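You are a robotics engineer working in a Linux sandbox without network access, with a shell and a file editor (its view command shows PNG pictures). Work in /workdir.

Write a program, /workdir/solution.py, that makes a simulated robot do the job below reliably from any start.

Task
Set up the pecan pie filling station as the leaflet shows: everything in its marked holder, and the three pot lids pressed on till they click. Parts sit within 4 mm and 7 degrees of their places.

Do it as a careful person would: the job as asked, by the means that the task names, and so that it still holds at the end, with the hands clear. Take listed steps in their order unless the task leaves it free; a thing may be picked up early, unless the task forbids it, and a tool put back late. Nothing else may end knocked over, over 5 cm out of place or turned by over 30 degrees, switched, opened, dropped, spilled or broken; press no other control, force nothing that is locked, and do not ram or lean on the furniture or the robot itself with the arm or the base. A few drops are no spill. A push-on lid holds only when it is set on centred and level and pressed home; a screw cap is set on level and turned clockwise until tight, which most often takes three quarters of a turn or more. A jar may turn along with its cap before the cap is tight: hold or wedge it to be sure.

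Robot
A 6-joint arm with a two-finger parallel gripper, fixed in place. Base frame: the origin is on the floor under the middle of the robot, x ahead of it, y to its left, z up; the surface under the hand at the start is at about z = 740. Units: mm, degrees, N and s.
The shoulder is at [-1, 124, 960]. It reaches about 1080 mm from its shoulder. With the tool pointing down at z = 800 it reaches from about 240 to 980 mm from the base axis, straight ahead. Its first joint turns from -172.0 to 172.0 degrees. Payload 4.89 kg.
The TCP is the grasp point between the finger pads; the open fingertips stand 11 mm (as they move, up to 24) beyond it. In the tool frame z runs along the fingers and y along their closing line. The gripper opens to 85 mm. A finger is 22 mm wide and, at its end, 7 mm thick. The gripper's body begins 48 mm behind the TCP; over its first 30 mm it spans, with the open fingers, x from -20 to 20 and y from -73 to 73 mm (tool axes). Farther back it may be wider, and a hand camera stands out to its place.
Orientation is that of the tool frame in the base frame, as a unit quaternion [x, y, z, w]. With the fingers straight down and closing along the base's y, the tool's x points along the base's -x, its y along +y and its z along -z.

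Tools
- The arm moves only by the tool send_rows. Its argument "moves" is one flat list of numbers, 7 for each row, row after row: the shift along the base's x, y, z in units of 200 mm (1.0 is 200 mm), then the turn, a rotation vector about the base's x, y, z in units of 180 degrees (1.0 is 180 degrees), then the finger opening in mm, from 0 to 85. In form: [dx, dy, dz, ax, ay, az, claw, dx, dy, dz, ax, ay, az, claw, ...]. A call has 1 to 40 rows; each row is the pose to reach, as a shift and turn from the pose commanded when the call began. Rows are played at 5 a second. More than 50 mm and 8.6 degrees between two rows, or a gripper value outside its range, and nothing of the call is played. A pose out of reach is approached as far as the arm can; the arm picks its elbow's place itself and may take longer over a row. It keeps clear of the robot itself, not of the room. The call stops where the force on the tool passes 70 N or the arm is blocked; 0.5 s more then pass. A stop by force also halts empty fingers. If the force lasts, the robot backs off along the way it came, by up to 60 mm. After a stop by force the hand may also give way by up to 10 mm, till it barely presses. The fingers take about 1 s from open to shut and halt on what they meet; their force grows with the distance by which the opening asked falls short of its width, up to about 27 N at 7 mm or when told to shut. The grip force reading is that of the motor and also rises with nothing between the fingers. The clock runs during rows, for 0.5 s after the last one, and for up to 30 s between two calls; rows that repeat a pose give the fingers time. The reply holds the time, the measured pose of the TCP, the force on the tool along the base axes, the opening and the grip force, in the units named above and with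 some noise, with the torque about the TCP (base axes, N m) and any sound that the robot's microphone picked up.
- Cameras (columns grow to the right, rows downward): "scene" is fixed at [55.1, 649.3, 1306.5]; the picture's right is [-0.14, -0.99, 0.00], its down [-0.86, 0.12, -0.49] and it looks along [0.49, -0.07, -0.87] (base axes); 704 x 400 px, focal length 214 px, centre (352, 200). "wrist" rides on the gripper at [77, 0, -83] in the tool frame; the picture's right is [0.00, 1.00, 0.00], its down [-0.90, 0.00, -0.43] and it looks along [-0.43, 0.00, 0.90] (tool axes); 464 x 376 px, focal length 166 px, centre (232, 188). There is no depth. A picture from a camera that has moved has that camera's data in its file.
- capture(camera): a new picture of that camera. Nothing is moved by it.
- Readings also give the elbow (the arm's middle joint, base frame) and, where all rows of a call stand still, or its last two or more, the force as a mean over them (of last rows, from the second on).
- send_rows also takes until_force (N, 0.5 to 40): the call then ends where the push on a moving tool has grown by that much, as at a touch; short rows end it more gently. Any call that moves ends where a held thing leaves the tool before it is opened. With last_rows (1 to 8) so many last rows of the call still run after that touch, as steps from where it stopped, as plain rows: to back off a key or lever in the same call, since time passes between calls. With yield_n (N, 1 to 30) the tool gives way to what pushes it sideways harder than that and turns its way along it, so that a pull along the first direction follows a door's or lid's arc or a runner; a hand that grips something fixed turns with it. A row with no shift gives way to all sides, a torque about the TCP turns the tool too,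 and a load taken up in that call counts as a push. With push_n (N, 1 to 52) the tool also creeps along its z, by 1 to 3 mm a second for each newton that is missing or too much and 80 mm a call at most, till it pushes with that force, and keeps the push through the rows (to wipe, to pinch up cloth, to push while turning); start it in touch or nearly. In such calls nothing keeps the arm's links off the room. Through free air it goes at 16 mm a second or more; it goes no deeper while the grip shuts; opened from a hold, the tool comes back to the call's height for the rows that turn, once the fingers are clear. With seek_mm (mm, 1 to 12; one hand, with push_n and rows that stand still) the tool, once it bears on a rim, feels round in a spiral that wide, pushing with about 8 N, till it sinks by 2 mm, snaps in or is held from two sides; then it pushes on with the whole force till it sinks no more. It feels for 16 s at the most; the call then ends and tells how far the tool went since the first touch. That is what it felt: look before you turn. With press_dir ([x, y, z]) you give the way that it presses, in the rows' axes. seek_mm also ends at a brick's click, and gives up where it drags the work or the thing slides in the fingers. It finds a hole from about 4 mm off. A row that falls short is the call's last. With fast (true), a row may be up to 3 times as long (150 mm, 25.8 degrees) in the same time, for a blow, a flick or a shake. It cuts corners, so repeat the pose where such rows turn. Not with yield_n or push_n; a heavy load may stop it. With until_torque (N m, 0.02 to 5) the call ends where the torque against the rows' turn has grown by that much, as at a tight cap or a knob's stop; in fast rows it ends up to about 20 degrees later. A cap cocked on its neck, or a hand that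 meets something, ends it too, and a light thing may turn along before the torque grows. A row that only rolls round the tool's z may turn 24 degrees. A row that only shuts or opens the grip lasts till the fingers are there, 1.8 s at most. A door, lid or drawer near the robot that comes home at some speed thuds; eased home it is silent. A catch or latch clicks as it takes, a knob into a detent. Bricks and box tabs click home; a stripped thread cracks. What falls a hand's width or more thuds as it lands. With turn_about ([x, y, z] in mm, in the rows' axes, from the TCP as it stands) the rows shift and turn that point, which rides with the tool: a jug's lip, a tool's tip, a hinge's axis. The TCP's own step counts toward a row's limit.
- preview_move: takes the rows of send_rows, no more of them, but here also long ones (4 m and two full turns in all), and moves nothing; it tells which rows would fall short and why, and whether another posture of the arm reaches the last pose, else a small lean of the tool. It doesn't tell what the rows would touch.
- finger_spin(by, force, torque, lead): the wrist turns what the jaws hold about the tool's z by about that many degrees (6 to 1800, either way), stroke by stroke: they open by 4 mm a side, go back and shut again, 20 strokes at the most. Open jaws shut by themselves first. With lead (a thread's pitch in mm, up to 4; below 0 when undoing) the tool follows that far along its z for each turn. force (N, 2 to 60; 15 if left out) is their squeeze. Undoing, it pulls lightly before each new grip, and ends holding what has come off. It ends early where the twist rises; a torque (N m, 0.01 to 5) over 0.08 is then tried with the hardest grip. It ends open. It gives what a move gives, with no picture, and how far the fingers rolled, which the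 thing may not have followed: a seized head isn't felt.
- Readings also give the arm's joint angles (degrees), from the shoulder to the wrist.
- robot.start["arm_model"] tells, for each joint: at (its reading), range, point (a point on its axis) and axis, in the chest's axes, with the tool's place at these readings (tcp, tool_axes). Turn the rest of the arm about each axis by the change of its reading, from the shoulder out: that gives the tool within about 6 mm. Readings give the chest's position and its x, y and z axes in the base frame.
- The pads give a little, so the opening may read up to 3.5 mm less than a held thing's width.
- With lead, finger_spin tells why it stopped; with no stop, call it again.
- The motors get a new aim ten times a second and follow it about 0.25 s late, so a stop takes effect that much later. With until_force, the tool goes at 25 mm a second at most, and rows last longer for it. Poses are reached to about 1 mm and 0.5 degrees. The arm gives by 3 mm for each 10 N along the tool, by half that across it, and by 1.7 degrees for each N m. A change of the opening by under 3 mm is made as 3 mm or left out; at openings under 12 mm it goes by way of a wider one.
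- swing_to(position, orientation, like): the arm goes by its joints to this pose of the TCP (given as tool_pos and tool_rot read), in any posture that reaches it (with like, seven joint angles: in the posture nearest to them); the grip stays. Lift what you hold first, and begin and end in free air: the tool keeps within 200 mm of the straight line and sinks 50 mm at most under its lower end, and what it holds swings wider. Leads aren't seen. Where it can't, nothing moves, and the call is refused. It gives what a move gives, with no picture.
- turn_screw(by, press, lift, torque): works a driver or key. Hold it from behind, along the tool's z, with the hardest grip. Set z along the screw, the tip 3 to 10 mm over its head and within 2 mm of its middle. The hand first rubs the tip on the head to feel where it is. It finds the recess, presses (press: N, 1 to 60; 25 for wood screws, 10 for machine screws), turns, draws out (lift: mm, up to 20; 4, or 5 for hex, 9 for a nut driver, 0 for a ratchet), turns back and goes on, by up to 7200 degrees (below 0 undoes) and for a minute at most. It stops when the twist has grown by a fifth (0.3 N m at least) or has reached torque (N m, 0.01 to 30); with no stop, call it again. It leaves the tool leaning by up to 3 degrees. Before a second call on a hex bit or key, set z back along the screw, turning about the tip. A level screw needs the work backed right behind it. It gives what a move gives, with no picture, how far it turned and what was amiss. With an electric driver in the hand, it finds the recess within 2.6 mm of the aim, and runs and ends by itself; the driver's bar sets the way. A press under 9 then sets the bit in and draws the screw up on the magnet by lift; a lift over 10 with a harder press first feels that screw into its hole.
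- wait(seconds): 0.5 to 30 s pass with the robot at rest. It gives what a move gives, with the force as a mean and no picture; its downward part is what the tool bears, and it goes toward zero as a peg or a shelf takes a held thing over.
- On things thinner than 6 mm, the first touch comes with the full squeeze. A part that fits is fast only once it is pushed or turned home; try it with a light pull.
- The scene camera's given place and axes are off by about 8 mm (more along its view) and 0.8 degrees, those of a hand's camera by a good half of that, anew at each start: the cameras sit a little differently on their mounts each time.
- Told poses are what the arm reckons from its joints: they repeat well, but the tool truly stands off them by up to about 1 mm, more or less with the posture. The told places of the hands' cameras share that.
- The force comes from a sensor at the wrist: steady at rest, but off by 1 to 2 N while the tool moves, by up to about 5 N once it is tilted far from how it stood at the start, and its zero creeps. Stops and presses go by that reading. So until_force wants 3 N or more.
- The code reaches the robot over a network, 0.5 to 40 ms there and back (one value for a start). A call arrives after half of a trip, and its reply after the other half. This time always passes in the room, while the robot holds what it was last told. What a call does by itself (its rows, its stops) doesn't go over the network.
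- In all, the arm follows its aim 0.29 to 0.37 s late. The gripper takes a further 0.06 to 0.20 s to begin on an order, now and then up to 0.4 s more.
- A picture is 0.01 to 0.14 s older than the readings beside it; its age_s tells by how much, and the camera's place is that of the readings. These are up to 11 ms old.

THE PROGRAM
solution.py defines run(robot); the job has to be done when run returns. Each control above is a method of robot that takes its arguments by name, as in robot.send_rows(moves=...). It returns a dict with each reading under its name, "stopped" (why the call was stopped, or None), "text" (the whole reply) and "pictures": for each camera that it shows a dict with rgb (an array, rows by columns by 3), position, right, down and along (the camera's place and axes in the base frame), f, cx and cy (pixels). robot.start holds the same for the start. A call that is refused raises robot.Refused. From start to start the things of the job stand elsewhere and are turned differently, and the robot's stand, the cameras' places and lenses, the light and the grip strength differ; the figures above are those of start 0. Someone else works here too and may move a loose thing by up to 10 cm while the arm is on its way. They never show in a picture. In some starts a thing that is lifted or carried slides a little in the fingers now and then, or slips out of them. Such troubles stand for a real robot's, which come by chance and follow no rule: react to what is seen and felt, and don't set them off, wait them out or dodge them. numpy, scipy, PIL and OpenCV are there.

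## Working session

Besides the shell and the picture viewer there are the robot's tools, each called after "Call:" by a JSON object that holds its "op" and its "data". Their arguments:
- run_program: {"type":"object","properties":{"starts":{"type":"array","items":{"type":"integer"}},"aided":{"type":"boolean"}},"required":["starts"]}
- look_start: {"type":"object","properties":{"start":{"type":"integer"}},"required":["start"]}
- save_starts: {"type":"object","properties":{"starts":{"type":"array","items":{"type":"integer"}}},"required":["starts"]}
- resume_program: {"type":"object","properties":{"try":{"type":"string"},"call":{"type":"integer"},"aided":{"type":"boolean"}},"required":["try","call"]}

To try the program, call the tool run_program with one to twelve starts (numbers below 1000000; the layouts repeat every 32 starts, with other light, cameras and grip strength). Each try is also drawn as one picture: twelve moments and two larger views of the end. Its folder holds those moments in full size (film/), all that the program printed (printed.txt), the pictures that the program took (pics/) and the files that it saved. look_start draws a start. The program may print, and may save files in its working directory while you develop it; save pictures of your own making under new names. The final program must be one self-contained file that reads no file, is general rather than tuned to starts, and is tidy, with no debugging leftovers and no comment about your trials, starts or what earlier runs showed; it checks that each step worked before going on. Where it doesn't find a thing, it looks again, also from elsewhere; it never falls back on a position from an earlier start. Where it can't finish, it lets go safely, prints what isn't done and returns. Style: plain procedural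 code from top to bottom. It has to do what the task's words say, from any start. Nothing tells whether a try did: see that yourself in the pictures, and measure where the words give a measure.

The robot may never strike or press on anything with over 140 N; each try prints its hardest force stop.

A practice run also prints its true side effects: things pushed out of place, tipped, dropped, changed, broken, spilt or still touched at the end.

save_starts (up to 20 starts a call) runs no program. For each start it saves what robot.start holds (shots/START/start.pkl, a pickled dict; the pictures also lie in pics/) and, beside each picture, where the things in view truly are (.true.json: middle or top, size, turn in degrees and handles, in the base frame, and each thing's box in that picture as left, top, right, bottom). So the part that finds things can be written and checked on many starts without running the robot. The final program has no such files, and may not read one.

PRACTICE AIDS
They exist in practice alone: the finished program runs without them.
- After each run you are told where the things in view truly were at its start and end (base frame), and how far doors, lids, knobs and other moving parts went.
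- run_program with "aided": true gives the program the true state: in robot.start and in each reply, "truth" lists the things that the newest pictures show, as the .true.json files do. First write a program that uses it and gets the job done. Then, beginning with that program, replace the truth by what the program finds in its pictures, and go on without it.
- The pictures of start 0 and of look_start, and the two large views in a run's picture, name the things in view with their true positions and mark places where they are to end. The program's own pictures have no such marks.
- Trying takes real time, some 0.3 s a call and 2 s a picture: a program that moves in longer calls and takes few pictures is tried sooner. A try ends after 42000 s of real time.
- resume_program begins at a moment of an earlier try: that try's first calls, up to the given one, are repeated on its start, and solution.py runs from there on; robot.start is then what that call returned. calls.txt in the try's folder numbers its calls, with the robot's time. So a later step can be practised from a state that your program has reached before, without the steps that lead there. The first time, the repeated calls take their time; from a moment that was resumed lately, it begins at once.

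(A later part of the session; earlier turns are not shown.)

```bash
cd /workdir; sed -n 115,165p src/2_arm.py; cat src/4_find.py
```

```text
        rows += [*(p - pos) / 200, *last, state.opening]
    return [float(value) for value in rows]


def play(poses, opening=None, **options):
    """Sends the tool through the poses. Returns why it was stopped, or None."""
    state.opening = state.opening if opening is None else opening
    for first in range(0, len(poses), 40):
        batch = poses[first:first + 40]
        note(state.robot.send_rows(moves=rows_for(batch), **options))
        stopped = state.reply['stopped'] or ('a pose was out of reach' if 'out of reach' in state.reply['text'] else '')
        # Rows count from the last pose commanded, so the readings keep small errors from adding up.
        error = state.tool[0] - batch[-1][0]
        at_rest = len(batch) > 1 and batch[-1] is batch[-2] and np.linalg.norm(error) < 3
        state.aim = state.tool if stopped else (batch[-1][0] + 0.4 * at_rest * error, batch[-1][1])
        if state.held and ('left the tool' in stopped or state.reply['opening'] < state.opening + 1.2):
            state.lost, state.held = state.held, None
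            raise Trouble('it slipped out of the fingers')
        if stopped:
            return stopped
    return None


def move(poses):
    stopped = play(poses + poses[-1:])
    if stopped:
        raise Trouble('the arm was stopped: ' + stopped)


def shift(by, step=20.0):
    move(line(state.aim, (state.aim[0] + by, state.aim[1]), step=step))


def rise(height):
    """Goes straight up to a height, as far as the arm can."""
    pos, rot = state.aim
    if height > pos[2]:
        move(list(takewhile(lambda pose: posture(*pose), line(state.aim, (np.r_[pos[:2], height], rot), step=20))))


def set_fingers(opening):
    if opening != state.opening and play([state.aim] * 2, opening):
        raise Trouble('the fingers were stopped')


def others(*but):
    return [thing for thing in state.things if not any(thing is one for one in but)]


def load_points():
    return (skin(state.held) - state.tool[0]) @ state.tool[1] if state.held else None
# ---------------------------------------------------------------- finding a model by its colours

# Log brightness, red against green and blue against green, each relative to the wood; then how far they may stray.
COLOURS = {'wood': (0.0, 0.0, 0.0, 0.55, 0.07, 0.12), 'white': (0.3, -0.16, 0.22, 0.35, 0.08, 0.11),
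           'paper': (0.1, -0.13, 0.19, 0.35, 0.07, 0.09), 'pulp': (-0.08, -0.125, 0.19, 0.35, 0.06, 0.08),
           'steel': (-0.1, -0.17, 0.28, 0.6, 0.07, 0.09), 'wire': (-0.15, -0.05, 0.08, 0.5, 0.08, 0.12),
           'collar': (-0.2, -0.12, 0.2, 0.55, 0.09, 0.13),
           'grey': (-0.45, -0.15, 0.25, 0.4, 0.07, 0.1), 'black': (-1.05, -0.11, 0.22, 0.65, 0.11, 0.14),
           'red': (-0.3, 0.62, 0.17, 0.5, 0.28, 0.18), 'orange': (-0.65, 0.34, -0.15, 0.45, 0.16, 0.22),
           'yellow': (-0.5, 0.07, -0.7, 0.5, 0.15, 0.4), 'green': (-0.7, -0.42, -0.07, 0.5, 0.22, 0.22),
           'blue': (-0.7, -0.33, 0.58, 0.5, 0.19, 0.22), 'brown': (-1.0, 0.0, 0.15, 0.5, 0.1, 0.12),
           'shell': (-0.15, 0.16, -0.12, 0.45, 0.09, 0.14), 'amber': (-0.55, 0.33, -0.33, 0.5, 0.16, 0.22),
           'syrup': (-1.0, 0.07, 0.04, 0.5, 0.13, 0.2), 'cream': (0.0, -0.02, 0.04, 0.35, 0.11, 0.17),
           'cap': (0.3, -0.16, 0.22, 0.35, 0.09, 0.12), 'sugar': (0.0, 0.05, -0.12, 0.25, 0.07, 0.1),
           'pecans': (-0.7, 0.3, 0.0, 0.45, 0.17, 0.18), 'chocolate': (-0.95, 0.07, 0.18, 0.5, 0.13, 0.15)}
SUNLIT = {'wood': [(0.27, -0.1, 0.05, 0.2, 0.1, 0.12), (0.45, -0.11, 0.1, 0.15, 0.08, 0.1),
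                   (0.56, -0.19, 0.24, 0.22, 0.08, 0.15)],
          'shell': [(0.12, 0.09, -0.1, 0.15, 0.07, 0.12)], 'red': [(0.0, 0.36, 0.22, 0.3, 0.17, 0.13)]}

# For each kind: its telling colour, the step of the search, and the tilts at which it can rest.
SEARCH = {'tray': ('white', 14, (0,)), 'leaflet': ('paper', 20, (0,)), 'flat': ('pulp', 10, (0,)),
          'bowl': ('steel', 12, (0,)), 'egg': ('shell', 8, (98, 0)), 'whisk': ('black', 7, (86,)),
          'syrup': ('cap', 7, (0, 90)), 'bourbon': ('black', 7, (0, 90)), 'lid': ('red', 8, (0,)),
          'sugar': ('yellow', 8, (0, 90)), 'pecans': ('green', 8, (0, 90)), 'chocolate': ('blue', 8, (0, 90))}


def colour_map(view, colour):
    """How much each pixel looks like a colour, and beside that how much it counts: not at all on the hand."""
    if not view.maps:
        eye, rot = camera(view)
        height, width = view.tints.shape[:2]
        grid = np.stack(np.meshgrid(np.arange(1.5, width, 4), np.arange(1.5, height, 4)), -1)
        rays = np.dstack([(grid - view.centre) / view.f, np.ones(grid.shape[:2])]).reshape(-1, 3) @ rot.T
        free = ~behind_hand(view, eye + 400 * rays, 3).reshape(grid.shape[:2])
        view.maps['free'] = cv2.resize(np.float32(free), (width, height))
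    if colour not in view.maps:
        shades = np.float32([COLOURS[colour]] + SUNLIT.get(colour, []))
        stray = np.min([(((view.tints - shade[:3]) / shade[3:]) ** 2).sum(2) for shade in shades], axis=0)
        match = 1 / (1 + stray ** 2)
        # An egg's sunny side is as pale as the table in the sun, so glare tells little against it.
        glare = np.clip((view.tints[..., 0] - 0.2) / 0.15, 0, 0.8) * (colour == 'shell')
        view.maps[colour] = np.uint8(255 * view.maps['free'][..., None] * np.dstack([match, 1 - glare * (1 - match)]))
    return view.maps[colour]


def patches(thing):
    """For each colour, points of a thing that have it, with their normals; 'wood' is the table round it."""
    found, fixture = {}, thing.kind in FIXTURES
    for part in MODELS[thing.kind]:
        if part.profile is None:
            if not part.colour:
                continue
            grid = np.array([(x, y, 0) for x in (-0.94, -0.5, 0, 0.5, 0.94) for y in (-0.9, -0.3, 0.3, 0.9)])
            points = part.at + grid * part.half @ part.rot.T
            found.setdefault(part.colour, []).append(np.hstack([points, np.tile(part.rot[:, 2], (len(grid), 1))]))
            continue
        for i, (colour, (dr, dz)) in enumerate(zip(part.colours, np.diff(part.profile, axis=0))):
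            if colour in COLOURS and np.hypot(dr, dz) > (2 if thing.kind == 'egg' else 3.5):
                count = 6 if fixture else {'egg': 4, 'bowl': 24}.get(thing.kind, 12)
                angles = 2 * np.pi * (np.arange(count) + i / 2) / count
                normals = unit(np.column_stack([dz * np.cos(angles), dz * np.sin(angles), np.full(count, -dr)]))
                inset = min(0.3, 4 / np.hypot(dr, dz))
                points = on_profile(part, i + np.resize([inset, 1 - inset, inset, 0.5], count), angles)
                found.setdefault(colour, []).append(np.hstack([points, normals]))
    found = {colour: np.vstack(rows) for colour, rows in found.items()}
    found = {colour: (thing.pos + rows[:, :3] @ thing.rot.T, rows[:, 3:] @ thing.rot.T)
             for colour, rows in found.items()}
    body = np.vstack([points for points, _ in found.values()]) if fixture else skin(thing)
    low, high = body.min(0) - (26 if fixture else 14), body.max(0) + (26 if fixture else 14)
    ways = np.array([heading(angle) for angle in range(0, 360, 15 if fixture else 30)])
    edge = np.clip(1.6 * ways, -1, 1) if fixture or tilt_of(thing) > 1 else ways
    hiding = min(1, (body[:, 2].max() - TABLE) / 80) ** 2
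    found['wood'] = (low + high + edge * (high - low)) / 2 * [1, 1, 0] + TABLE * UP, unit(UP + hiding * ways)
    return {colour: (points[normals[:, 2] > -0.4], normals[normals[:, 2] > -0.4])
            for colour, (points, normals) in found.items()}


def colour_share(colour, points, normals, views):
    """For each row of points, how much of what the views see of them has the colour."""
    sums = np.tile([0.002, 0.03], (len(points), 1)) * points.shape[1]
    for view in views:
        facing = np.einsum('ijk,ijk->ij', normals, unit(camera(view)[0] - points))
        values = pixels(colour_map(view, colour), project(view, points))
        sums += np.einsum('ij,ijk->ik', np.maximum(facing - 0.1, 0) / 255, values)
    return sums[:, 0] / sums[:, 1]


def colour_scores(groups, spots, views):
    """How well the views bear out the patches when they are put at each spot (x, y, yaw)."""
    if not 0 < len(spots) <= 2000:
        return np.hstack([[]] + [colour_scores(groups, spots[i:i + 2000], views) for i in range(0, len(spots), 2000)])
    cos, sin = np.cos(np.radians(spots[:, 2:])), np.sin(np.radians(spots[:, 2:]))
    shares = {}
    for colour, pair in groups.items():
        points, normals = (np.dstack([cos * v[:, 0] - sin * v[:, 1], sin * v[:, 0] + cos * v[:, 1], 0 * cos + v[:, 2]])
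                           for v in pair)
        points[..., :2] += spots[:, None, :2]
        shares[colour] = colour_share(colour, points, normals, views)
    wood = 0.25 + 0.75 * shares.pop('wood', 1.0)
    return wood * np.exp(np.log(0.03 + np.array(list(shares.values()))).mean(0))


def find_table(views):
    """The table's corners: where a rectangle of its size covers the most of what looks like wood at its height."""
    lines = np.arange(-1500.0, 1501, 10)
    grid = np.stack(np.meshgrid(lines, lines, [TABLE]), -1)
    wood = np.float32([colour_share('wood', row, 0 * row + UP, views) for row in grid])
    window, options = tuple(side // 10 + 1 for side in TABLE_SIZE), []
    for angle in np.arange(0, 180, 0.5):
        spin = cv2.getRotationMatrix2D((150, 150), angle, 1)
        _, share, _, middle = cv2.minMaxLoc(cv2.blur(cv2.warpAffine(wood, spin, wood.shape), window))
        options.append((share, angle, lines[list(middle)]))
    _, angle, middle = max(options, key=lambda option: option[0])
    return (middle + np.array([(-1, -1), (1, -1), (1, 1), (-1, 1)]) * TABLE_SIZE / 2) @ turn(UP, angle)[:2, :2].T


def inside_table(points):
    """How far points lie within the table's outline."""
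    sides = unit(np.roll(state.table, -1, axis=0) - state.table)
    offsets = points[..., None, :2] - state.table
    return (sides[:, 0] * offsets[..., 1] - sides[:, 1] * offsets[..., 0]).min(-1)


def on_table(points):
    """How likely it is that a thing rests at these points, going by the table's edge."""
    return np.clip(0.65 + inside_table(points) / 60, 0, 1)


def guesses(kind, tilt, floor, views, around, radius):
    """Yields poses of a kind that rests at this tilt and height, the likeliest by colour first, with their scores."""
    key, step, _ = SEARCH[kind]
    model = new_thing(kind, UP * floor, turn([0, 1, 0], tilt))
    if kind not in FIXTURES:
        model.pos[2] += floor - skin(model)[:, 2].min()
    symmetric = tilt == 0 and kind not in FIXTURES
    model.pos[:2] -= patches(model)[key][0].mean(0)[:2] * (not symmetric)
    groups = patches(model)
    rough = {colour: groups[colour] for colour in (key, 'wood')} if kind in FIXTURES else groups

    lines = np.arange(-radius, radius + 1, step)
    spots = np.stack(np.meshgrid(around[0] + lines, around[1] + lines, [0]), -1).reshape(-1, 3)
    spots = spots[(np.hypot(*(spots[:, :2] - around[:2]).T) <= radius) & (inside_table(spots) > -25)]
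    spots = spots[distance(spots + (floor + 6) * UP, [one for one in state.things if one.kind != 'flat'], 1) > 0]
    core = np.array([heading(angle) for angle in range(0, 360, 90)]) * (30 if kind in FIXTURES else step)
    core = {key: groups[key] if symmetric else (core + groups[key][0][:, 2].mean() * UP, 0 * core + UP)}
    spots = spots[colour_scores(core, spots, views) > 0.13]
    spots = np.vstack([spots + [0, 0, yaw] for yaw in range(0, 360, 360 if symmetric else 45 if kind == 'egg' else 15)])
    scores = colour_scores(rough, spots, views) * on_table(spots)

    fine = np.stack(np.meshgrid(range(-2, 3), range(-2, 3), [0] if symmetric else range(-2, 3)), -1).reshape(-1, 3)
    rounds = [(rough, 0.4, 4), (groups, 0.35, 1.5), (groups, 0.12, 0.6)]
    while scores.max(initial=0) > 0.1:
        spot, score = spots[scores.argmax()], scores.max()
        alike = (np.abs(wrap(spots[:, 2] - spot[2])) < 100) | (kind in ('egg', 'flat'))
        scores[(np.hypot(*(spots - spot)[:, :2].T) < 4 * step) & alike] = 0
        for used, along, round_ in rounds:
            near = spot + fine * [along * step, along * step, round_]
            spot = near[colour_scores(used, near, views).argmax()]
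        spin = turn(UP, spot[2])
        yield score, new_thing(kind, spin @ model.pos + [spot[0], spot[1], 0], spin @ model.rot)


def best_fit(thing, trials, views, freedom, widths):
    """Fits a thing from several starting poses and keeps the best."""
    results = [fit(trial, views, freedom, widths, itself=thing) for trial in trials]
    best = np.argmax([share - error for share, _, error in results])
    thing.pos, thing.rot = trials[best].pos, trials[best].rot
    return results[best]


def settle(thing, views, widths=(4, 3, 2, 1.5, 1.5)):
    """Fits a thing that rests on the table; an egg may stand in the flat or lie and point any way."""
    yaw, middle = bearing(thing.rot[:, 2]), middle_of(thing)
    if thing.kind == 'egg':
        standing = [(0, 0), (0, 180)] if middle[2] > TABLE + 25 else []
        rots = [turn(UP, yaw + angle) @ turn([0, 1, 0], tilt)
                for angle, tilt in [(angle, 98) for angle in range(0, 360, 60)] + standing]
        trials = [new_thing('egg', middle - rot @ MODELS['egg'][0].middle, rot) for rot in rots]
        return best_fit(thing, trials, views, [4, 4, 2.5, 12, 12, 20], widths)
    result = fit(thing, views, [5, 5, 0, 0, 0, 5 if tilt_of(thing) > 1 or thing.kind in FIXTURES else 0], widths)
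    if tilt_of(thing) < 45 or result[0] < 0.4:
        return result
    trials = [new_thing(thing.kind, thing.pos + slide * heading(yaw), thing.rot) for slide in range(-18, 19, 6)]
    return best_fit(thing, trials, views, [5, 5, 1, 1, 1, 5], widths)


def search(kind, views, around, radius, count=1, fallen=False):
    """Up to so many things of a kind that the views show and that are not known yet, the surest first."""
    tilts = SEARCH[kind][2] if fallen or kind == 'egg' else SEARCH[kind][2][:1]
    floors = (TRAY_TOP,) if kind == 'tray' else (TABLE, TRAY_TOP + 6) if fallen else (TABLE,)
    found, rated = [], []
    for tilt, floor in product(tilts, floors):
        floor += 3.5 * (kind == 'egg' and tilt == 0)
        for score, thing in islice(guesses(kind, tilt, floor, views, around, radius), 60):
            if len(found) == count and found[-1].merit > 1.1 * score:
                break
            if overlaps(thing, state.things):
                continue
            share, length, error = settle(thing, views)
            if floor > TRAY_TOP and kind != 'egg':
                share, length, error = fit(thing, views, [5, 5, 5, 8, 8, 8])
            colour = colour_scores(patches(thing), np.zeros((1, 3)), views)[0]
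            thing.merit = colour ** 0.5 * share * (1.2 - error) * min(1, length / 30) * on_table(middle_of(thing))
            rated.append(thing)
            found = []
            for one in sorted(rated, key=lambda one: -one.merit):
                if one.merit > 0.15 and len(found) < count and not overlaps(one, state.things + found):
                    found.append(one)
    return found


def overlaps(thing, things):
    """Whether a thing would lie deep inside any of these, or be the double of one."""
    if thing.kind in FIXTURES:
        points = patches(thing)[SEARCH[thing.kind][0]][0]
        return distance(points, [one for one in things if one.kind in FIXTURES], 20).min() < 8
    return (any(one.kind == thing.kind and np.hypot(*(middle_of(one) - middle_of(thing))[:2]) < 30 for one in things)
            or distance(np.vstack([skin(thing), middle_of(thing)]), things, 1).min() < -7)
```

```bash
cd /workdir; cat src/5_handle.py
```

```text
# ---------------------------------------------------------------- keeping track of the things

COUNTS = {'leaflet': 1, 'bowl': 1, 'lid': 3, 'chocolate': 1, 'pecans': 1, 'sugar': 1, 'syrup': 1, 'bourbon': 1,
          'whisk': 1, 'flat': 1, 'egg': 3}


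def outward(point):
    return bearing(point - AXIS)


def copy_of(thing):
    return new_thing(thing.kind, thing.pos, thing.rot)


def lacking(kind):
    return COUNTS[kind] - sum(thing.kind == kind for thing in state.things)


def find_tray():
    """Looks over the table from high up, in one direction after another, till the tray is seen."""
    spots = ((25, 600), (60, 600), (-15, 600), (40, 750), (0, 750), (100, 600), (-55, 600))
    for direction, away in np.roll(spots, -state.attempt, axis=0):
        middle = np.r_[AXIS[:2], TABLE] + away * heading(direction)
        view = look(middle, 500, direction, 77, TABLE + 340)
        state.table = find_table([view])
        found = search('tray', [view], middle, 650)
        if found:
            state.tray = found[0]
            state.things.append(state.tray)
            return view
    raise Trouble('the tray was not found')


def round_tray(x, y):
    """A point of the table, x to the right of the tray's middle and y behind it, and the bearing of y."""
    back = state.tray.rot[:, 1] * np.sign(state.tray.rot[:, 1] @ (state.tray.pos - AXIS))
    return np.r_[state.tray.pos[:2], TABLE] + x * np.cross(back, UP) + y * back, bearing(back)


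def look_round_tray(stations, reach, lowest):
    views = []
    for x, y, swerve, slope in stations:
        target, yaw = round_tray(x, y)
        views.append(look(target, reach, yaw + swerve, slope, lowest))
    return views


def calibrate(views):
    """Fits the tray and the camera's mount together, from several guesses of how deep the camera sits."""
    tray, mount, results = state.tray, state.mount, []
    for deeper, coarse in product((0, 8, -8), ((), (10, 8))):
        trial, state.mount = copy_of(tray), mount + [0, 0, deeper, 0, 0, 0]
        share = fit(trial, views, [5, 5, 0.2, 0, 0, 2], coarse + (6, 4, 3, 2, 1.5, 1.5), mount=(6, 1), itself=tray)[0]
        results.append((round(share, 2), trial.pos, trial.rot, state.mount))
    share, tray.pos, tray.rot, state.mount = max(results, key=lambda result: result[0])
    if share < 0.5:
        raise Trouble('the pictures of the tray do not agree')


def take_stock():
    """Finds the tray, calibrates the camera on it and finds everything else; what is on the tray goes with it."""
    kept, state.things, former = [thing for thing in state.things if thing.place], [], state.tray
    move(line(state.aim, lifted(state.aim, max(state.aim[0][2], TABLE + 360))))
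    views = [find_tray()]
    views += look_round_tray([(450, 100, 0, 65), (400, -120, -60, 77), (170, -100, 50, 77), (-170, -100, -50, 77),
                              (-420, -150, 60, 77), (-400, 50, 0, 65)], 430, TABLE + 310)
    calibrate(views)
    state.table = find_table(views)
    for thing in kept:
        spin = state.tray.rot @ former.rot.T
        thing.pos, thing.rot = state.tray.pos + spin @ (thing.pos - former.pos), spin @ thing.rot
    state.things += kept
    for kind in filter(lacking, COUNTS):
        state.things += search(kind, views, state.tray.pos, 800, lacking(kind))
    lowest = TABLE + (310 if lacking('leaflet') else 190)
    views += look_round_tray([(-40, -20, 80, 65), (0, -20, 0, 45), (40, -20, -80, 65), (0, -40, 0, 88)], 300, lowest)
    calibrate(views)
    for thing in others(state.tray, *kept):
        settle(thing, views, (2, 1.5))
    if any(lacking(kind) for kind in COUNTS):
        search_table()
    return True


def search_table():
    """Looks over the whole table again for whatever is not known, from other sides after each vain search."""
    for swerve in (-40, 40, 0, 80, -80, 20)[state.misses:][:2]:
        views = look_round_tray([(x, y, swerve * np.sign(y), 70) for x, y in
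                                 ((-500, -180), (-450, 120), (-200, -180), (0, 40), (250, -180), (300, 150),
                                  (550, 100), (520, -180))], 330, TABLE + (310 if lacking('leaflet') else 210))
        for kind in filter(lacking, COUNTS):
            state.things += search(kind, views, state.tray.pos, 850, lacking(kind), kind not in FIXTURES)
        if not any(lacking(kind) for kind in COUNTS if kind != 'flat'):
            state.misses = 0
            return
        state.misses += 1


def find_again(thing):
    """Forgets where a thing was and looks for it round there, then on the whole table."""
    state.things = others(thing)
    around = np.r_[middle_of(thing)[:2], TABLE]
    rise(min(TABLE + 210, state.aim[0][2] + 80))
    views = [look(around, 310, outward(around) + swerve, slope, TABLE + 200)
             for swerve, slope in ((0, 55), (60, 70), (-60, 70))]
    for one in others(state.tray):
        if not one.place and not in_place(one, views):
            state.things = others(one)
            state.things += search(one.kind, views, one.pos, 200, 1, one.kind not in FIXTURES)
    state.things += search(thing.kind, views, around, 260, 1, True)
    if any(lacking(kind) for kind in COUNTS if kind not in FIXTURES):
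        search_table()


def in_place(thing, views):
    """False if the views have a thing's place well in sight and do not show it there."""
    trial = copy_of(thing)
    share, length, _ = fit(trial, views, [1.5, 1.5, 0.5, 0, 0, 0], (2, 1.5), itself=thing)
    return length < 40 or share > 0.3


def line_up(view, mark, itself):
    """Shifts a view till it agrees with a mark, which takes out the arm's error in that posture."""
    trial = copy_of(mark)
    fit(trial, [view], [1, 1, 1, 0, 0, 0], (5, 3, 2, 1.5), itself=itself)
    view.pos = view.pos + mark.pos - trial.pos


def fit_in_holder(thing, views):
    """Fits a thing against the tray; an egg against its cup, where it may lean any way."""
    trials, seat, mark = [copy_of(thing)], seat_of(thing.place), state.tray
    if thing.kind == 'egg':
        mark = new_thing('cup', seat.pos - mark.rot @ MODELS['cup'][0].at, mark.rot)
        for angle, tilt in product(range(0, 360, 60), (7, 20)):
            rot = turn(heading(angle + 90), tilt)
            trials.append(new_thing('egg', seat.pos + 2.6 * heading(angle) + 28.6 * (UP - rot[:, 2]), rot))
    best_fit(thing, trials, views, ANY_WAY, (7, 4, 2.5))
    for view in views:
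        line_up(view, mark, state.tray)
    for _ in range(3 if thing.kind == 'egg' else 0):
        fit(thing, views, ANY_WAY, (5, 3, 2, 1.5))
        for view in views:
            line_up(view, thing, thing)


def look_closely(thing):
    """Fits a thing in full from low views on several sides. Returns whether they show it."""
    middle, reach = middle_of(thing), 135 if thing.kind == 'egg' else 115 + 1.3 * MODELS[thing.kind][0].span
    sides = [(outward(middle) - 45, 45), (outward(middle) + 45, 35)]
    if tilt_of(thing) > 45:
        across = outward(middle) + (bearing(thing.rot[:, 2]) - outward(middle) + 180) % 180 - 90
        sides = [(across + 50 * np.sign(wrap(outward(middle) - across)), 65), (across, 35)]
    elif thing.kind == 'egg':
        sides, reach = [(outward(middle) + swerve, 25) for swerve in (-55, 0, 55)], 68 if thing.place else reach
    views = []
    for yaw, slope in sides:
        try:
            views.append(look(middle, reach, yaw, slope, subject=thing, taken=views))
        except Trouble:
            if len(views) < 2:
                raise
    if thing.place:
        fit_in_holder(thing, views)
    else:
        settle(thing, views, (6, 4, 2.5, 1.5))
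    share = fit(thing, views, ANY_WAY, (5, 3, 2, 1.5, 1.5))[0]
    thing.measured = share > (0.65 if thing.kind == 'egg' else 0.35)
    return thing.measured


# ---------------------------------------------------------------- choosing how to grip

def grip(height, width, depth, pitch=0, side=0.0, spin=0, cost=0.0):
    """A pose of the tool in a thing's axes, with the point at this height so deep between the fingertips."""
    rot = pointing_down(0, pitch) @ turn(UP, spin)
    return Record(pos=UP * height - rot @ [side, 0, fingertip(width) - depth], rot=rot, width=width, cost=cost)


def leaning(height, width, depth, pitches):
    return [grip(height, width, depth, pitch, cost=abs(pitch) / 3) for pitch in pitches]


GRIPS = {
    'bowl': [Record(pos=np.array([0, 81.5, 76]), rot=turn([1, 0, 0], -13) @ pointing_down(yaw), width=4.3, cost=0)
             for yaw in (0, 180)],
    'egg': [grip(25, 42.5, 8.5)] + [grip(25, 42.5, 7, pitch, 4.5 * np.sign(pitch), cost=2 + abs(pitch - 42) / 30)
                                    for pitch in (20, 35, 43, 50, 58, -35, -45, -55, -63)],
    'syrup': leaning(126, 23.6, 17, (0, 15, -15, 30)) + leaning(68, 48, 13, (45, -45, 55, -55)),
    'bourbon': leaning(103, 23, 17, (0, 15, -15, 30)) + leaning(52, 33.5, 9, (45, -45, 55, -55)),
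    'lid': [grip(8, 58.3, 6)] + [grip(9.5, 58.3, 4.5, pitch, 4.5 * np.sign(pitch), cost=6 + abs(pitch) / 6)
                                 for pitch in (14, -14, 28, -28, 42, -42)],
    'whisk': [grip(height, 21, 9, pitch, cost=abs(pitch - 58) / 5 + abs(height - 75) / 10)
              for height in (62, 75) for pitch in (56, 62, 68)],
    **{kind: leaning(58, 53.6, 12, (0, 15, -15, 30, 45, -45, 55, -55)) for kind in POTS}}

# Grips across a lying thing, or even along an egg, good only for taking it out of an awkward spot.
ACROSS = (60, 80, 100, 120, -60, -80, -100, -120)
FREEING = {'syrup': leaning(55, 48, 12, ACROSS), 'bourbon': leaning(45, 33.5, 8, ACROSS),
           'whisk': leaning(75, 21, 7, ACROSS), **{kind: leaning(42, 53.6, 12, ACROSS) for kind in POTS},
           'egg': [grip(25 + 3 * abs(y), np.hypot(42.5 * x, 57 * y), 7, pitch, spin=spin, cost=4 * abs(y))
                   for pitch in ACROSS[:4] for spin in range(-180, 180, 30) for x, y, _ in [heading(spin)]]}


def tool_poses(pos, rot, held):
    """The tool's poses for one grip, all round a thing's axis."""
    base = axes(rot[:, 2], -UP if between(rot[:, 2], UP) > 20 else heading(0))
    poses = [(pos + r @ held.pos, r @ held.rot) for r in (base @ turn(UP, roll) for roll in range(0, 360, 15))]
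    return [pose for pose in poses if between(pose[1][:, 2], -UP) < 70]


def roominess(poses, opening, things):
    """A score for each pose by the room at it and on the ways in and out; very low where there is none."""
    loose = [thing for thing in things if thing is not state.tray]
    gaps = np.full((2, len(poses)), 12.0)
    for back, up in ((0, 0), (20, 0), (45, 0), (75, 0), (0, 25), (0, 60)):
        able = np.flatnonzero(gaps.min(0) > -1)
        moved = [(poses[i][0] - back * poses[i][1][:, 2] + up * UP, poses[i][1]) for i in able]
        for row, group in zip(gaps, (loose, [state.tray])):
            row[able] = np.minimum(row[able], clearance(moved, opening, group, limit=12))
    scores = np.where(gaps.min(0) > -1, 6 * np.sqrt(np.maximum(gaps[0], 0)) + 2 * np.clip(gaps[1], -1, 4), -999)
    for i in np.flatnonzero(scores > -999):
        pos, rot = poses[i]
        failed = sum(np.linalg.norm(pos - p) < 90 and np.trace(rot.T @ r) > 2.9 for p, r in state.shunned)
        scores[i] -= posture(pos, rot).strain + 12 * min(failed, 3)
    return scores


def best_setting(thing, seat, held, coming):
    """The score and the pose of the best way to set a thing on a seat, turning little from the pose it comes from."""
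    poses = tool_poses(seat.pos, seat.rot, held)
    scores = roominess(poses, release_opening(held), others(thing, seat.on))
    scores -= [between(rot[:, 0], coming[:, 0]) / 60 + between(rot[:, 2], -UP) / 30 for _, rot in poses]
    return (scores.max(), poses[scores.argmax()]) if poses else (-999, None)


def release_opening(held):
    return held.width + (9 if held.width > 10 else 24)


def plan(thing, seat, grips):
    """The best grip that can both take a thing and set it on the seat, with the pose and opening to take it."""
    best = None
    for held in grips:
        poses = tool_poses(thing.pos, thing.rot, held)
        options = []
        for gap, cost in ((15, 0), (8, 5)) if held.width > 10 else ((32, 0),):
            scores = roominess(poses, held.width + gap, others(thing)) - cost
            options += [(score - between(pose[1][:, 0], state.aim[1][:, 0]) / 60 - abs(pose[1][2, 1]) * 12, pose, gap)
                        for score, pose in zip(scores, poses) if score > -99]
        if options:
            score, pose, gap = max(options, key=lambda option: option[0])
            if best is None or score - held.cost + 29 > best.score:
                score += best_setting(thing, seat, held, pose[1])[0] - held.cost
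                if score > -99 and (best is None or score > best.score):
                    best = Record(score=score, grip=held, pose=pose, opening=held.width + gap)
    return best


def spare_seats(thing, tilt):
    """Yields free places on the table near a thing, where it can be set down at this tilt for a while."""
    lines, around = np.arange(-450.0, 451, 30), thing.pos
    spots = np.stack(np.meshgrid(around[0] + lines, around[1] + lines, [TABLE]), -1).reshape(-1, 3)
    room = np.minimum(distance(spots + 10 * UP, others(thing), 150), inside_table(spots)) - MODELS[thing.kind][0].span
    away = np.hypot(*(spots - AXIS)[:, :2].T)
    scores = np.minimum(room, 70) - np.hypot(*(spots - around)[:, :2].T) / 10
    scores[(room < 25) | (away < 380) | (away > 880)] = -999
    while scores.max() > -999:
        spot = spots[scores.argmax()]
        scores[np.hypot(*(spots - spot)[:, :2].T) < 70] = -999
        for swerve in (180, 120, 240) if tilt else (0,):
            trial = new_thing(thing.kind, spot, turn(UP, outward(spot) + swerve) @ turn([0, 1, 0], tilt))
            trial.pos += np.r_[(spot - middle_of(trial))[:2], TABLE - skin(trial)[:, 2].min()]
            if min(distance(skin(trial), others(thing), 30).min(), inside_table(skin(trial)).min()) > 20:
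                yield Record(pos=trial.pos, rot=trial.rot, rim=0.0, on=None, place=None)


def seat_of(place):
    """Where a thing belongs: in a holder of the tray or, for a lid, on the pot in it."""
    if place in HOLDERS:
        holder = HOLDERS[place]
        return Record(pos=state.tray.pos + state.tray.rot @ holder.at, rot=np.eye(3), rim=holder.profile[:, 1].max(),
                      on=None, place=place)
    below = placed(place.split()[0])
    if below is None:
        raise Trouble('its pot is not in place')
    return Record(pos=below.pos + 76 * below.rot[:, 2], rot=np.eye(3), rim=8.0, on=below, place=place)


def placed(place):
    return next((thing for thing in state.things if thing.place == place), None)


# ---------------------------------------------------------------- taking a thing and setting it down

def creep(by, force):
    """Moves slowly till the tool is pushed back. Returns whether it was."""
    stopped = play(line(state.aim, (state.aim[0] + by, state.aim[1]), step=3), until_force=force)
    if stopped and 'as was asked' not in stopped:
        raise Trouble('the arm was stopped: ' + stopped)
    return bool(stopped)


def ease_to(pos, rot):
    move(line(state.aim, (pos, rot), step=15, angle=5))


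def still_there(thing, view):
    """Whether a view from just above shows a thing where it is thought to be; takes over a small shift."""
    tries = []
    for start in [0 * UP] + [away * heading(angle) for away in (7, 15) for angle in range(0, 360, 45)]:
        trial = new_thing(thing.kind, thing.pos + start, thing.rot)
        tries.append((fit(trial, [view], [2, 2, 0, 0, 0, 0], (6, 4, 2.5, 1.5), itself=thing)[0], trial.pos))
        if tries[0][0] > 0.65:
            break
    share, pos = max(tries, key=lambda one: one[0])
    if share < 0.4 or np.linalg.norm(pos - thing.pos) > 5:
        return False
    thing.pos = pos
    return True


def grasp(thing, way):
    """Grips a thing as planned. Returns False if it was not there."""
    pos, rot = way.pose
    tips = pos + (fingertip(way.opening) * rot[:, 2] + 11 * np.outer([-1, 1], rot[:, 0]))
    top = skin(thing)[:, 2].max() if thing.kind != 'whisk' else pos[2]
    back = np.clip((top + 12 - tips[:, 2].min()) / -rot[2, 2], 30, 75)
    travel((pos - back * rot[:, 2], rot))
    set_fingers(way.opening)
    before = thing.pos
    if not still_there(thing, take_view()):
        return False
    pos = pos + thing.pos - before
    ease_to(pos - back * rot[:, 2], rot)
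    if creep(back * rot[:, 2], 6):
        state.shunned.append(way.pose)
        shift(-np.linalg.norm(state.aim[0] - pos + back * rot[:, 2]) * rot[:, 2])
        return False
    set_fingers(way.grip.width - 5 if thing.kind == 'egg' else 0)
    if abs(state.reply['opening'] - way.grip.width) > (2.2 if thing.kind == 'bowl' else 3.3):
        state.shunned.append(way.pose)
        set_fingers(way.opening)
        shift(-back * rot[:, 2])
        return False
    pos, rot = state.tool
    between_fingers = (thing.pos - pos) @ rot
    if thing.kind != 'bowl':
        between_fingers[1] = -(way.grip.pos @ way.grip.rot)[1]
    state.held, state.in_hand, state.width = thing, (between_fingers, rot.T @ thing.rot), state.reply['opening']
    thing.place, thing.measured = None, False
    return True


def held_grip():
    """The grip as it truly is."""
    pos, rot = state.in_hand
    return Record(pos=-pos @ rot, rot=rot.T, width=state.width)


def look_in_hand(view):
    """Fits the held thing. One picture shows depth badly, so the pose from the grasp yields only to a clear slide."""
    thing, (pos, rot) = state.held, state.tool
    frame, pivot = axes(thing.rot[:, 2], np.cross(rot[:, 1], thing.rot[:, 2])), pos + 12 * rot[:, 2]
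    firm = {'bowl': [2, 1, 2, 5, 3, 1], 'egg': [2, 0.5, 2, 0.5, 0.5, 0.5]}.get(thing.kind, [0.2, 0.5, 2, 0.5, 0.15, 0])
    best = unmoved = copy_of(thing)
    best_share = fit(unmoved, [view], firm, (5, 3, 2.5, 2), frame, pivot, itself=thing)[0] + 0.12
    if best_share < 0.85:
        for slide, freedom in product((3, 7, 12, 17, 22, 28), (firm, np.maximum(firm, [2, 0, 2, 0, 2, 0]))):
            trial = new_thing(thing.kind, thing.pos - slide * UP, thing.rot)
            share = fit(trial, [view], freedom, (8, 5, 3, 2.5, 2), frame, pivot, itself=thing)[0]
            if share > max(best_share, 0.55) and np.linalg.norm(trial.pos - unmoved.pos) > 4.5:
                best, best_share = trial, share + 0.02
    thing.pos, thing.rot = best.pos, best.rot
    state.in_hand = (thing.pos - pos) @ rot, rot.T @ thing.rot
    return best_share


def seen_seat(seat, view):
    """The seat's middle as this view has it, which takes out the arm's own error in this posture."""
    if not seat.place:
        return seat.pos
    tray = copy_of(state.tray)
    share, length, _ = fit(tray, [view], [0.15, 0.15, 0.08, 0, 0, 0], (4, 2.5, 1.5), itself=state.tray)
    if length > 200 and share < 0.3:
        state.lost = state.tray
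        raise Trouble('the tray is not where it was')
    return seat.pos + tray.pos - state.tray.pos


def set_down(seat):
    """Carries the held thing over its seat, lines it up by a picture and lowers it till it stands.

    If it lands on the holder's rim, it is pushed harder, and then tried nearer to and farther from the camera."""
    thing = state.held
    for attempt, nudge in enumerate((0, 0, -1.7, 1.7, -3.4, 3.4)):
        if attempt == 0 or between(thing.rot[:, 2], seat.rot[:, 2]) > 8:
            score, pose = best_setting(thing, seat, held_grip(), state.aim[1])
            if score < -99:
                raise Trouble('there is no room for the hand at its place')
            travel((pose[0] + UP * (seat.rim + 14), pose[1]))
        view = take_view()
        look_in_hand(view)
        if between(thing.rot[:, 2], seat.rot[:, 2]) > 8:
            continue
        foot = seen_seat(seat, view) + nudge * heading(bearing(seat.pos - view.pos))
        righting = swing(thing.rot[:, 2], seat.rot[:, 2])
        pos, rot = foot + righting @ (state.tool[0] - thing.pos), righting @ state.tool[1]
        ease_to(pos + UP * (seat.rim + 5), rot)
        touched = creep(-UP * (seat.rim + 21), 3.5 if thing.kind == 'egg' else 9 if attempt else 5)
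        above = state.tool[0][2] - pos[2]
        if touched and above < max(3.0, min(seat.rim - 3, 6)):
            return
        shift(UP * (seat.rim + 14 - above), 9)
    raise Trouble('it does not go into its place')


def let_go():
    """Opens the fingers and draws them off the thing, backwards if there is room, or else upwards."""
    thing, held = state.held, held_grip()
    state.held = None
    set_fingers(release_opening(held))
    pos, rot = state.aim
    back, up = (line(state.aim, (pos + 60 * way, rot), step=12) for way in (-rot[:, 2], UP))
    room_back, room_up = (clearance(way, state.opening, others(thing)).min() for way in (back, up))
    move(back if room_back >= min(0, room_up) and within_reach(back) else up)


def stand_up(side):
    """Turns the egg that was just gripped in its cup about its middle, till it leans only a little to that side.

    An egg cannot balance, so it goes on resting against the same spot of the cup's wall."""
    egg, (pos, rot) = state.held, state.tool
    middle, pushed = middle_of(egg), pos + rot @ state.in_hand[0] - egg.pos
    egg.rot = swing(egg.rot[:, 2], 25 * egg.rot[:, 2] + pushed) @ egg.rot
    state.in_hand = (egg.pos - pos) @ rot, rot.T @ egg.rot
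    righting = swing(egg.rot[:, 2], turn(np.cross(UP, side), 3.6) @ UP)
    pos, rot = middle + righting @ (pos - middle_of(egg)), righting @ rot
    ease_to(pos + 1.5 * UP, rot)
    for _ in range(5):
        ease_to(pos + 0.2 * UP, rot)
        if np.hypot(*(middle_of(egg) - middle)[:2]) < 0.3:
            break


def press_lid(lid):
    """Presses on a lid with the fingertips, harder and harder, till it snaps on."""
    poses = [(lid.pos + UP * (17 + fingertip(24)), pointing_down(yaw)) for yaw in range(0, 360, 15)]
    scores = roominess(poses, 24, others(lid)) - [between(rot[:, 0], state.aim[1][:, 0]) / 20 for _, rot in poses]
    pos, rot = poses[scores.argmax()]
    travel((pos + 20 * UP, rot))
    set_fingers(24)
    ease_to(pos, rot)
    unloaded = state.reply['wrist_force'][2]
    while not state.clicks and state.reply['wrist_force'][2] - unloaded < 52 and pos[2] - state.aim[0][2] < 36:
        shift(-3 * UP, 0.8)
    play(line(state.aim, (pos, rot), step=6))
    shift(15 * UP)
    return state.clicks > 0
```

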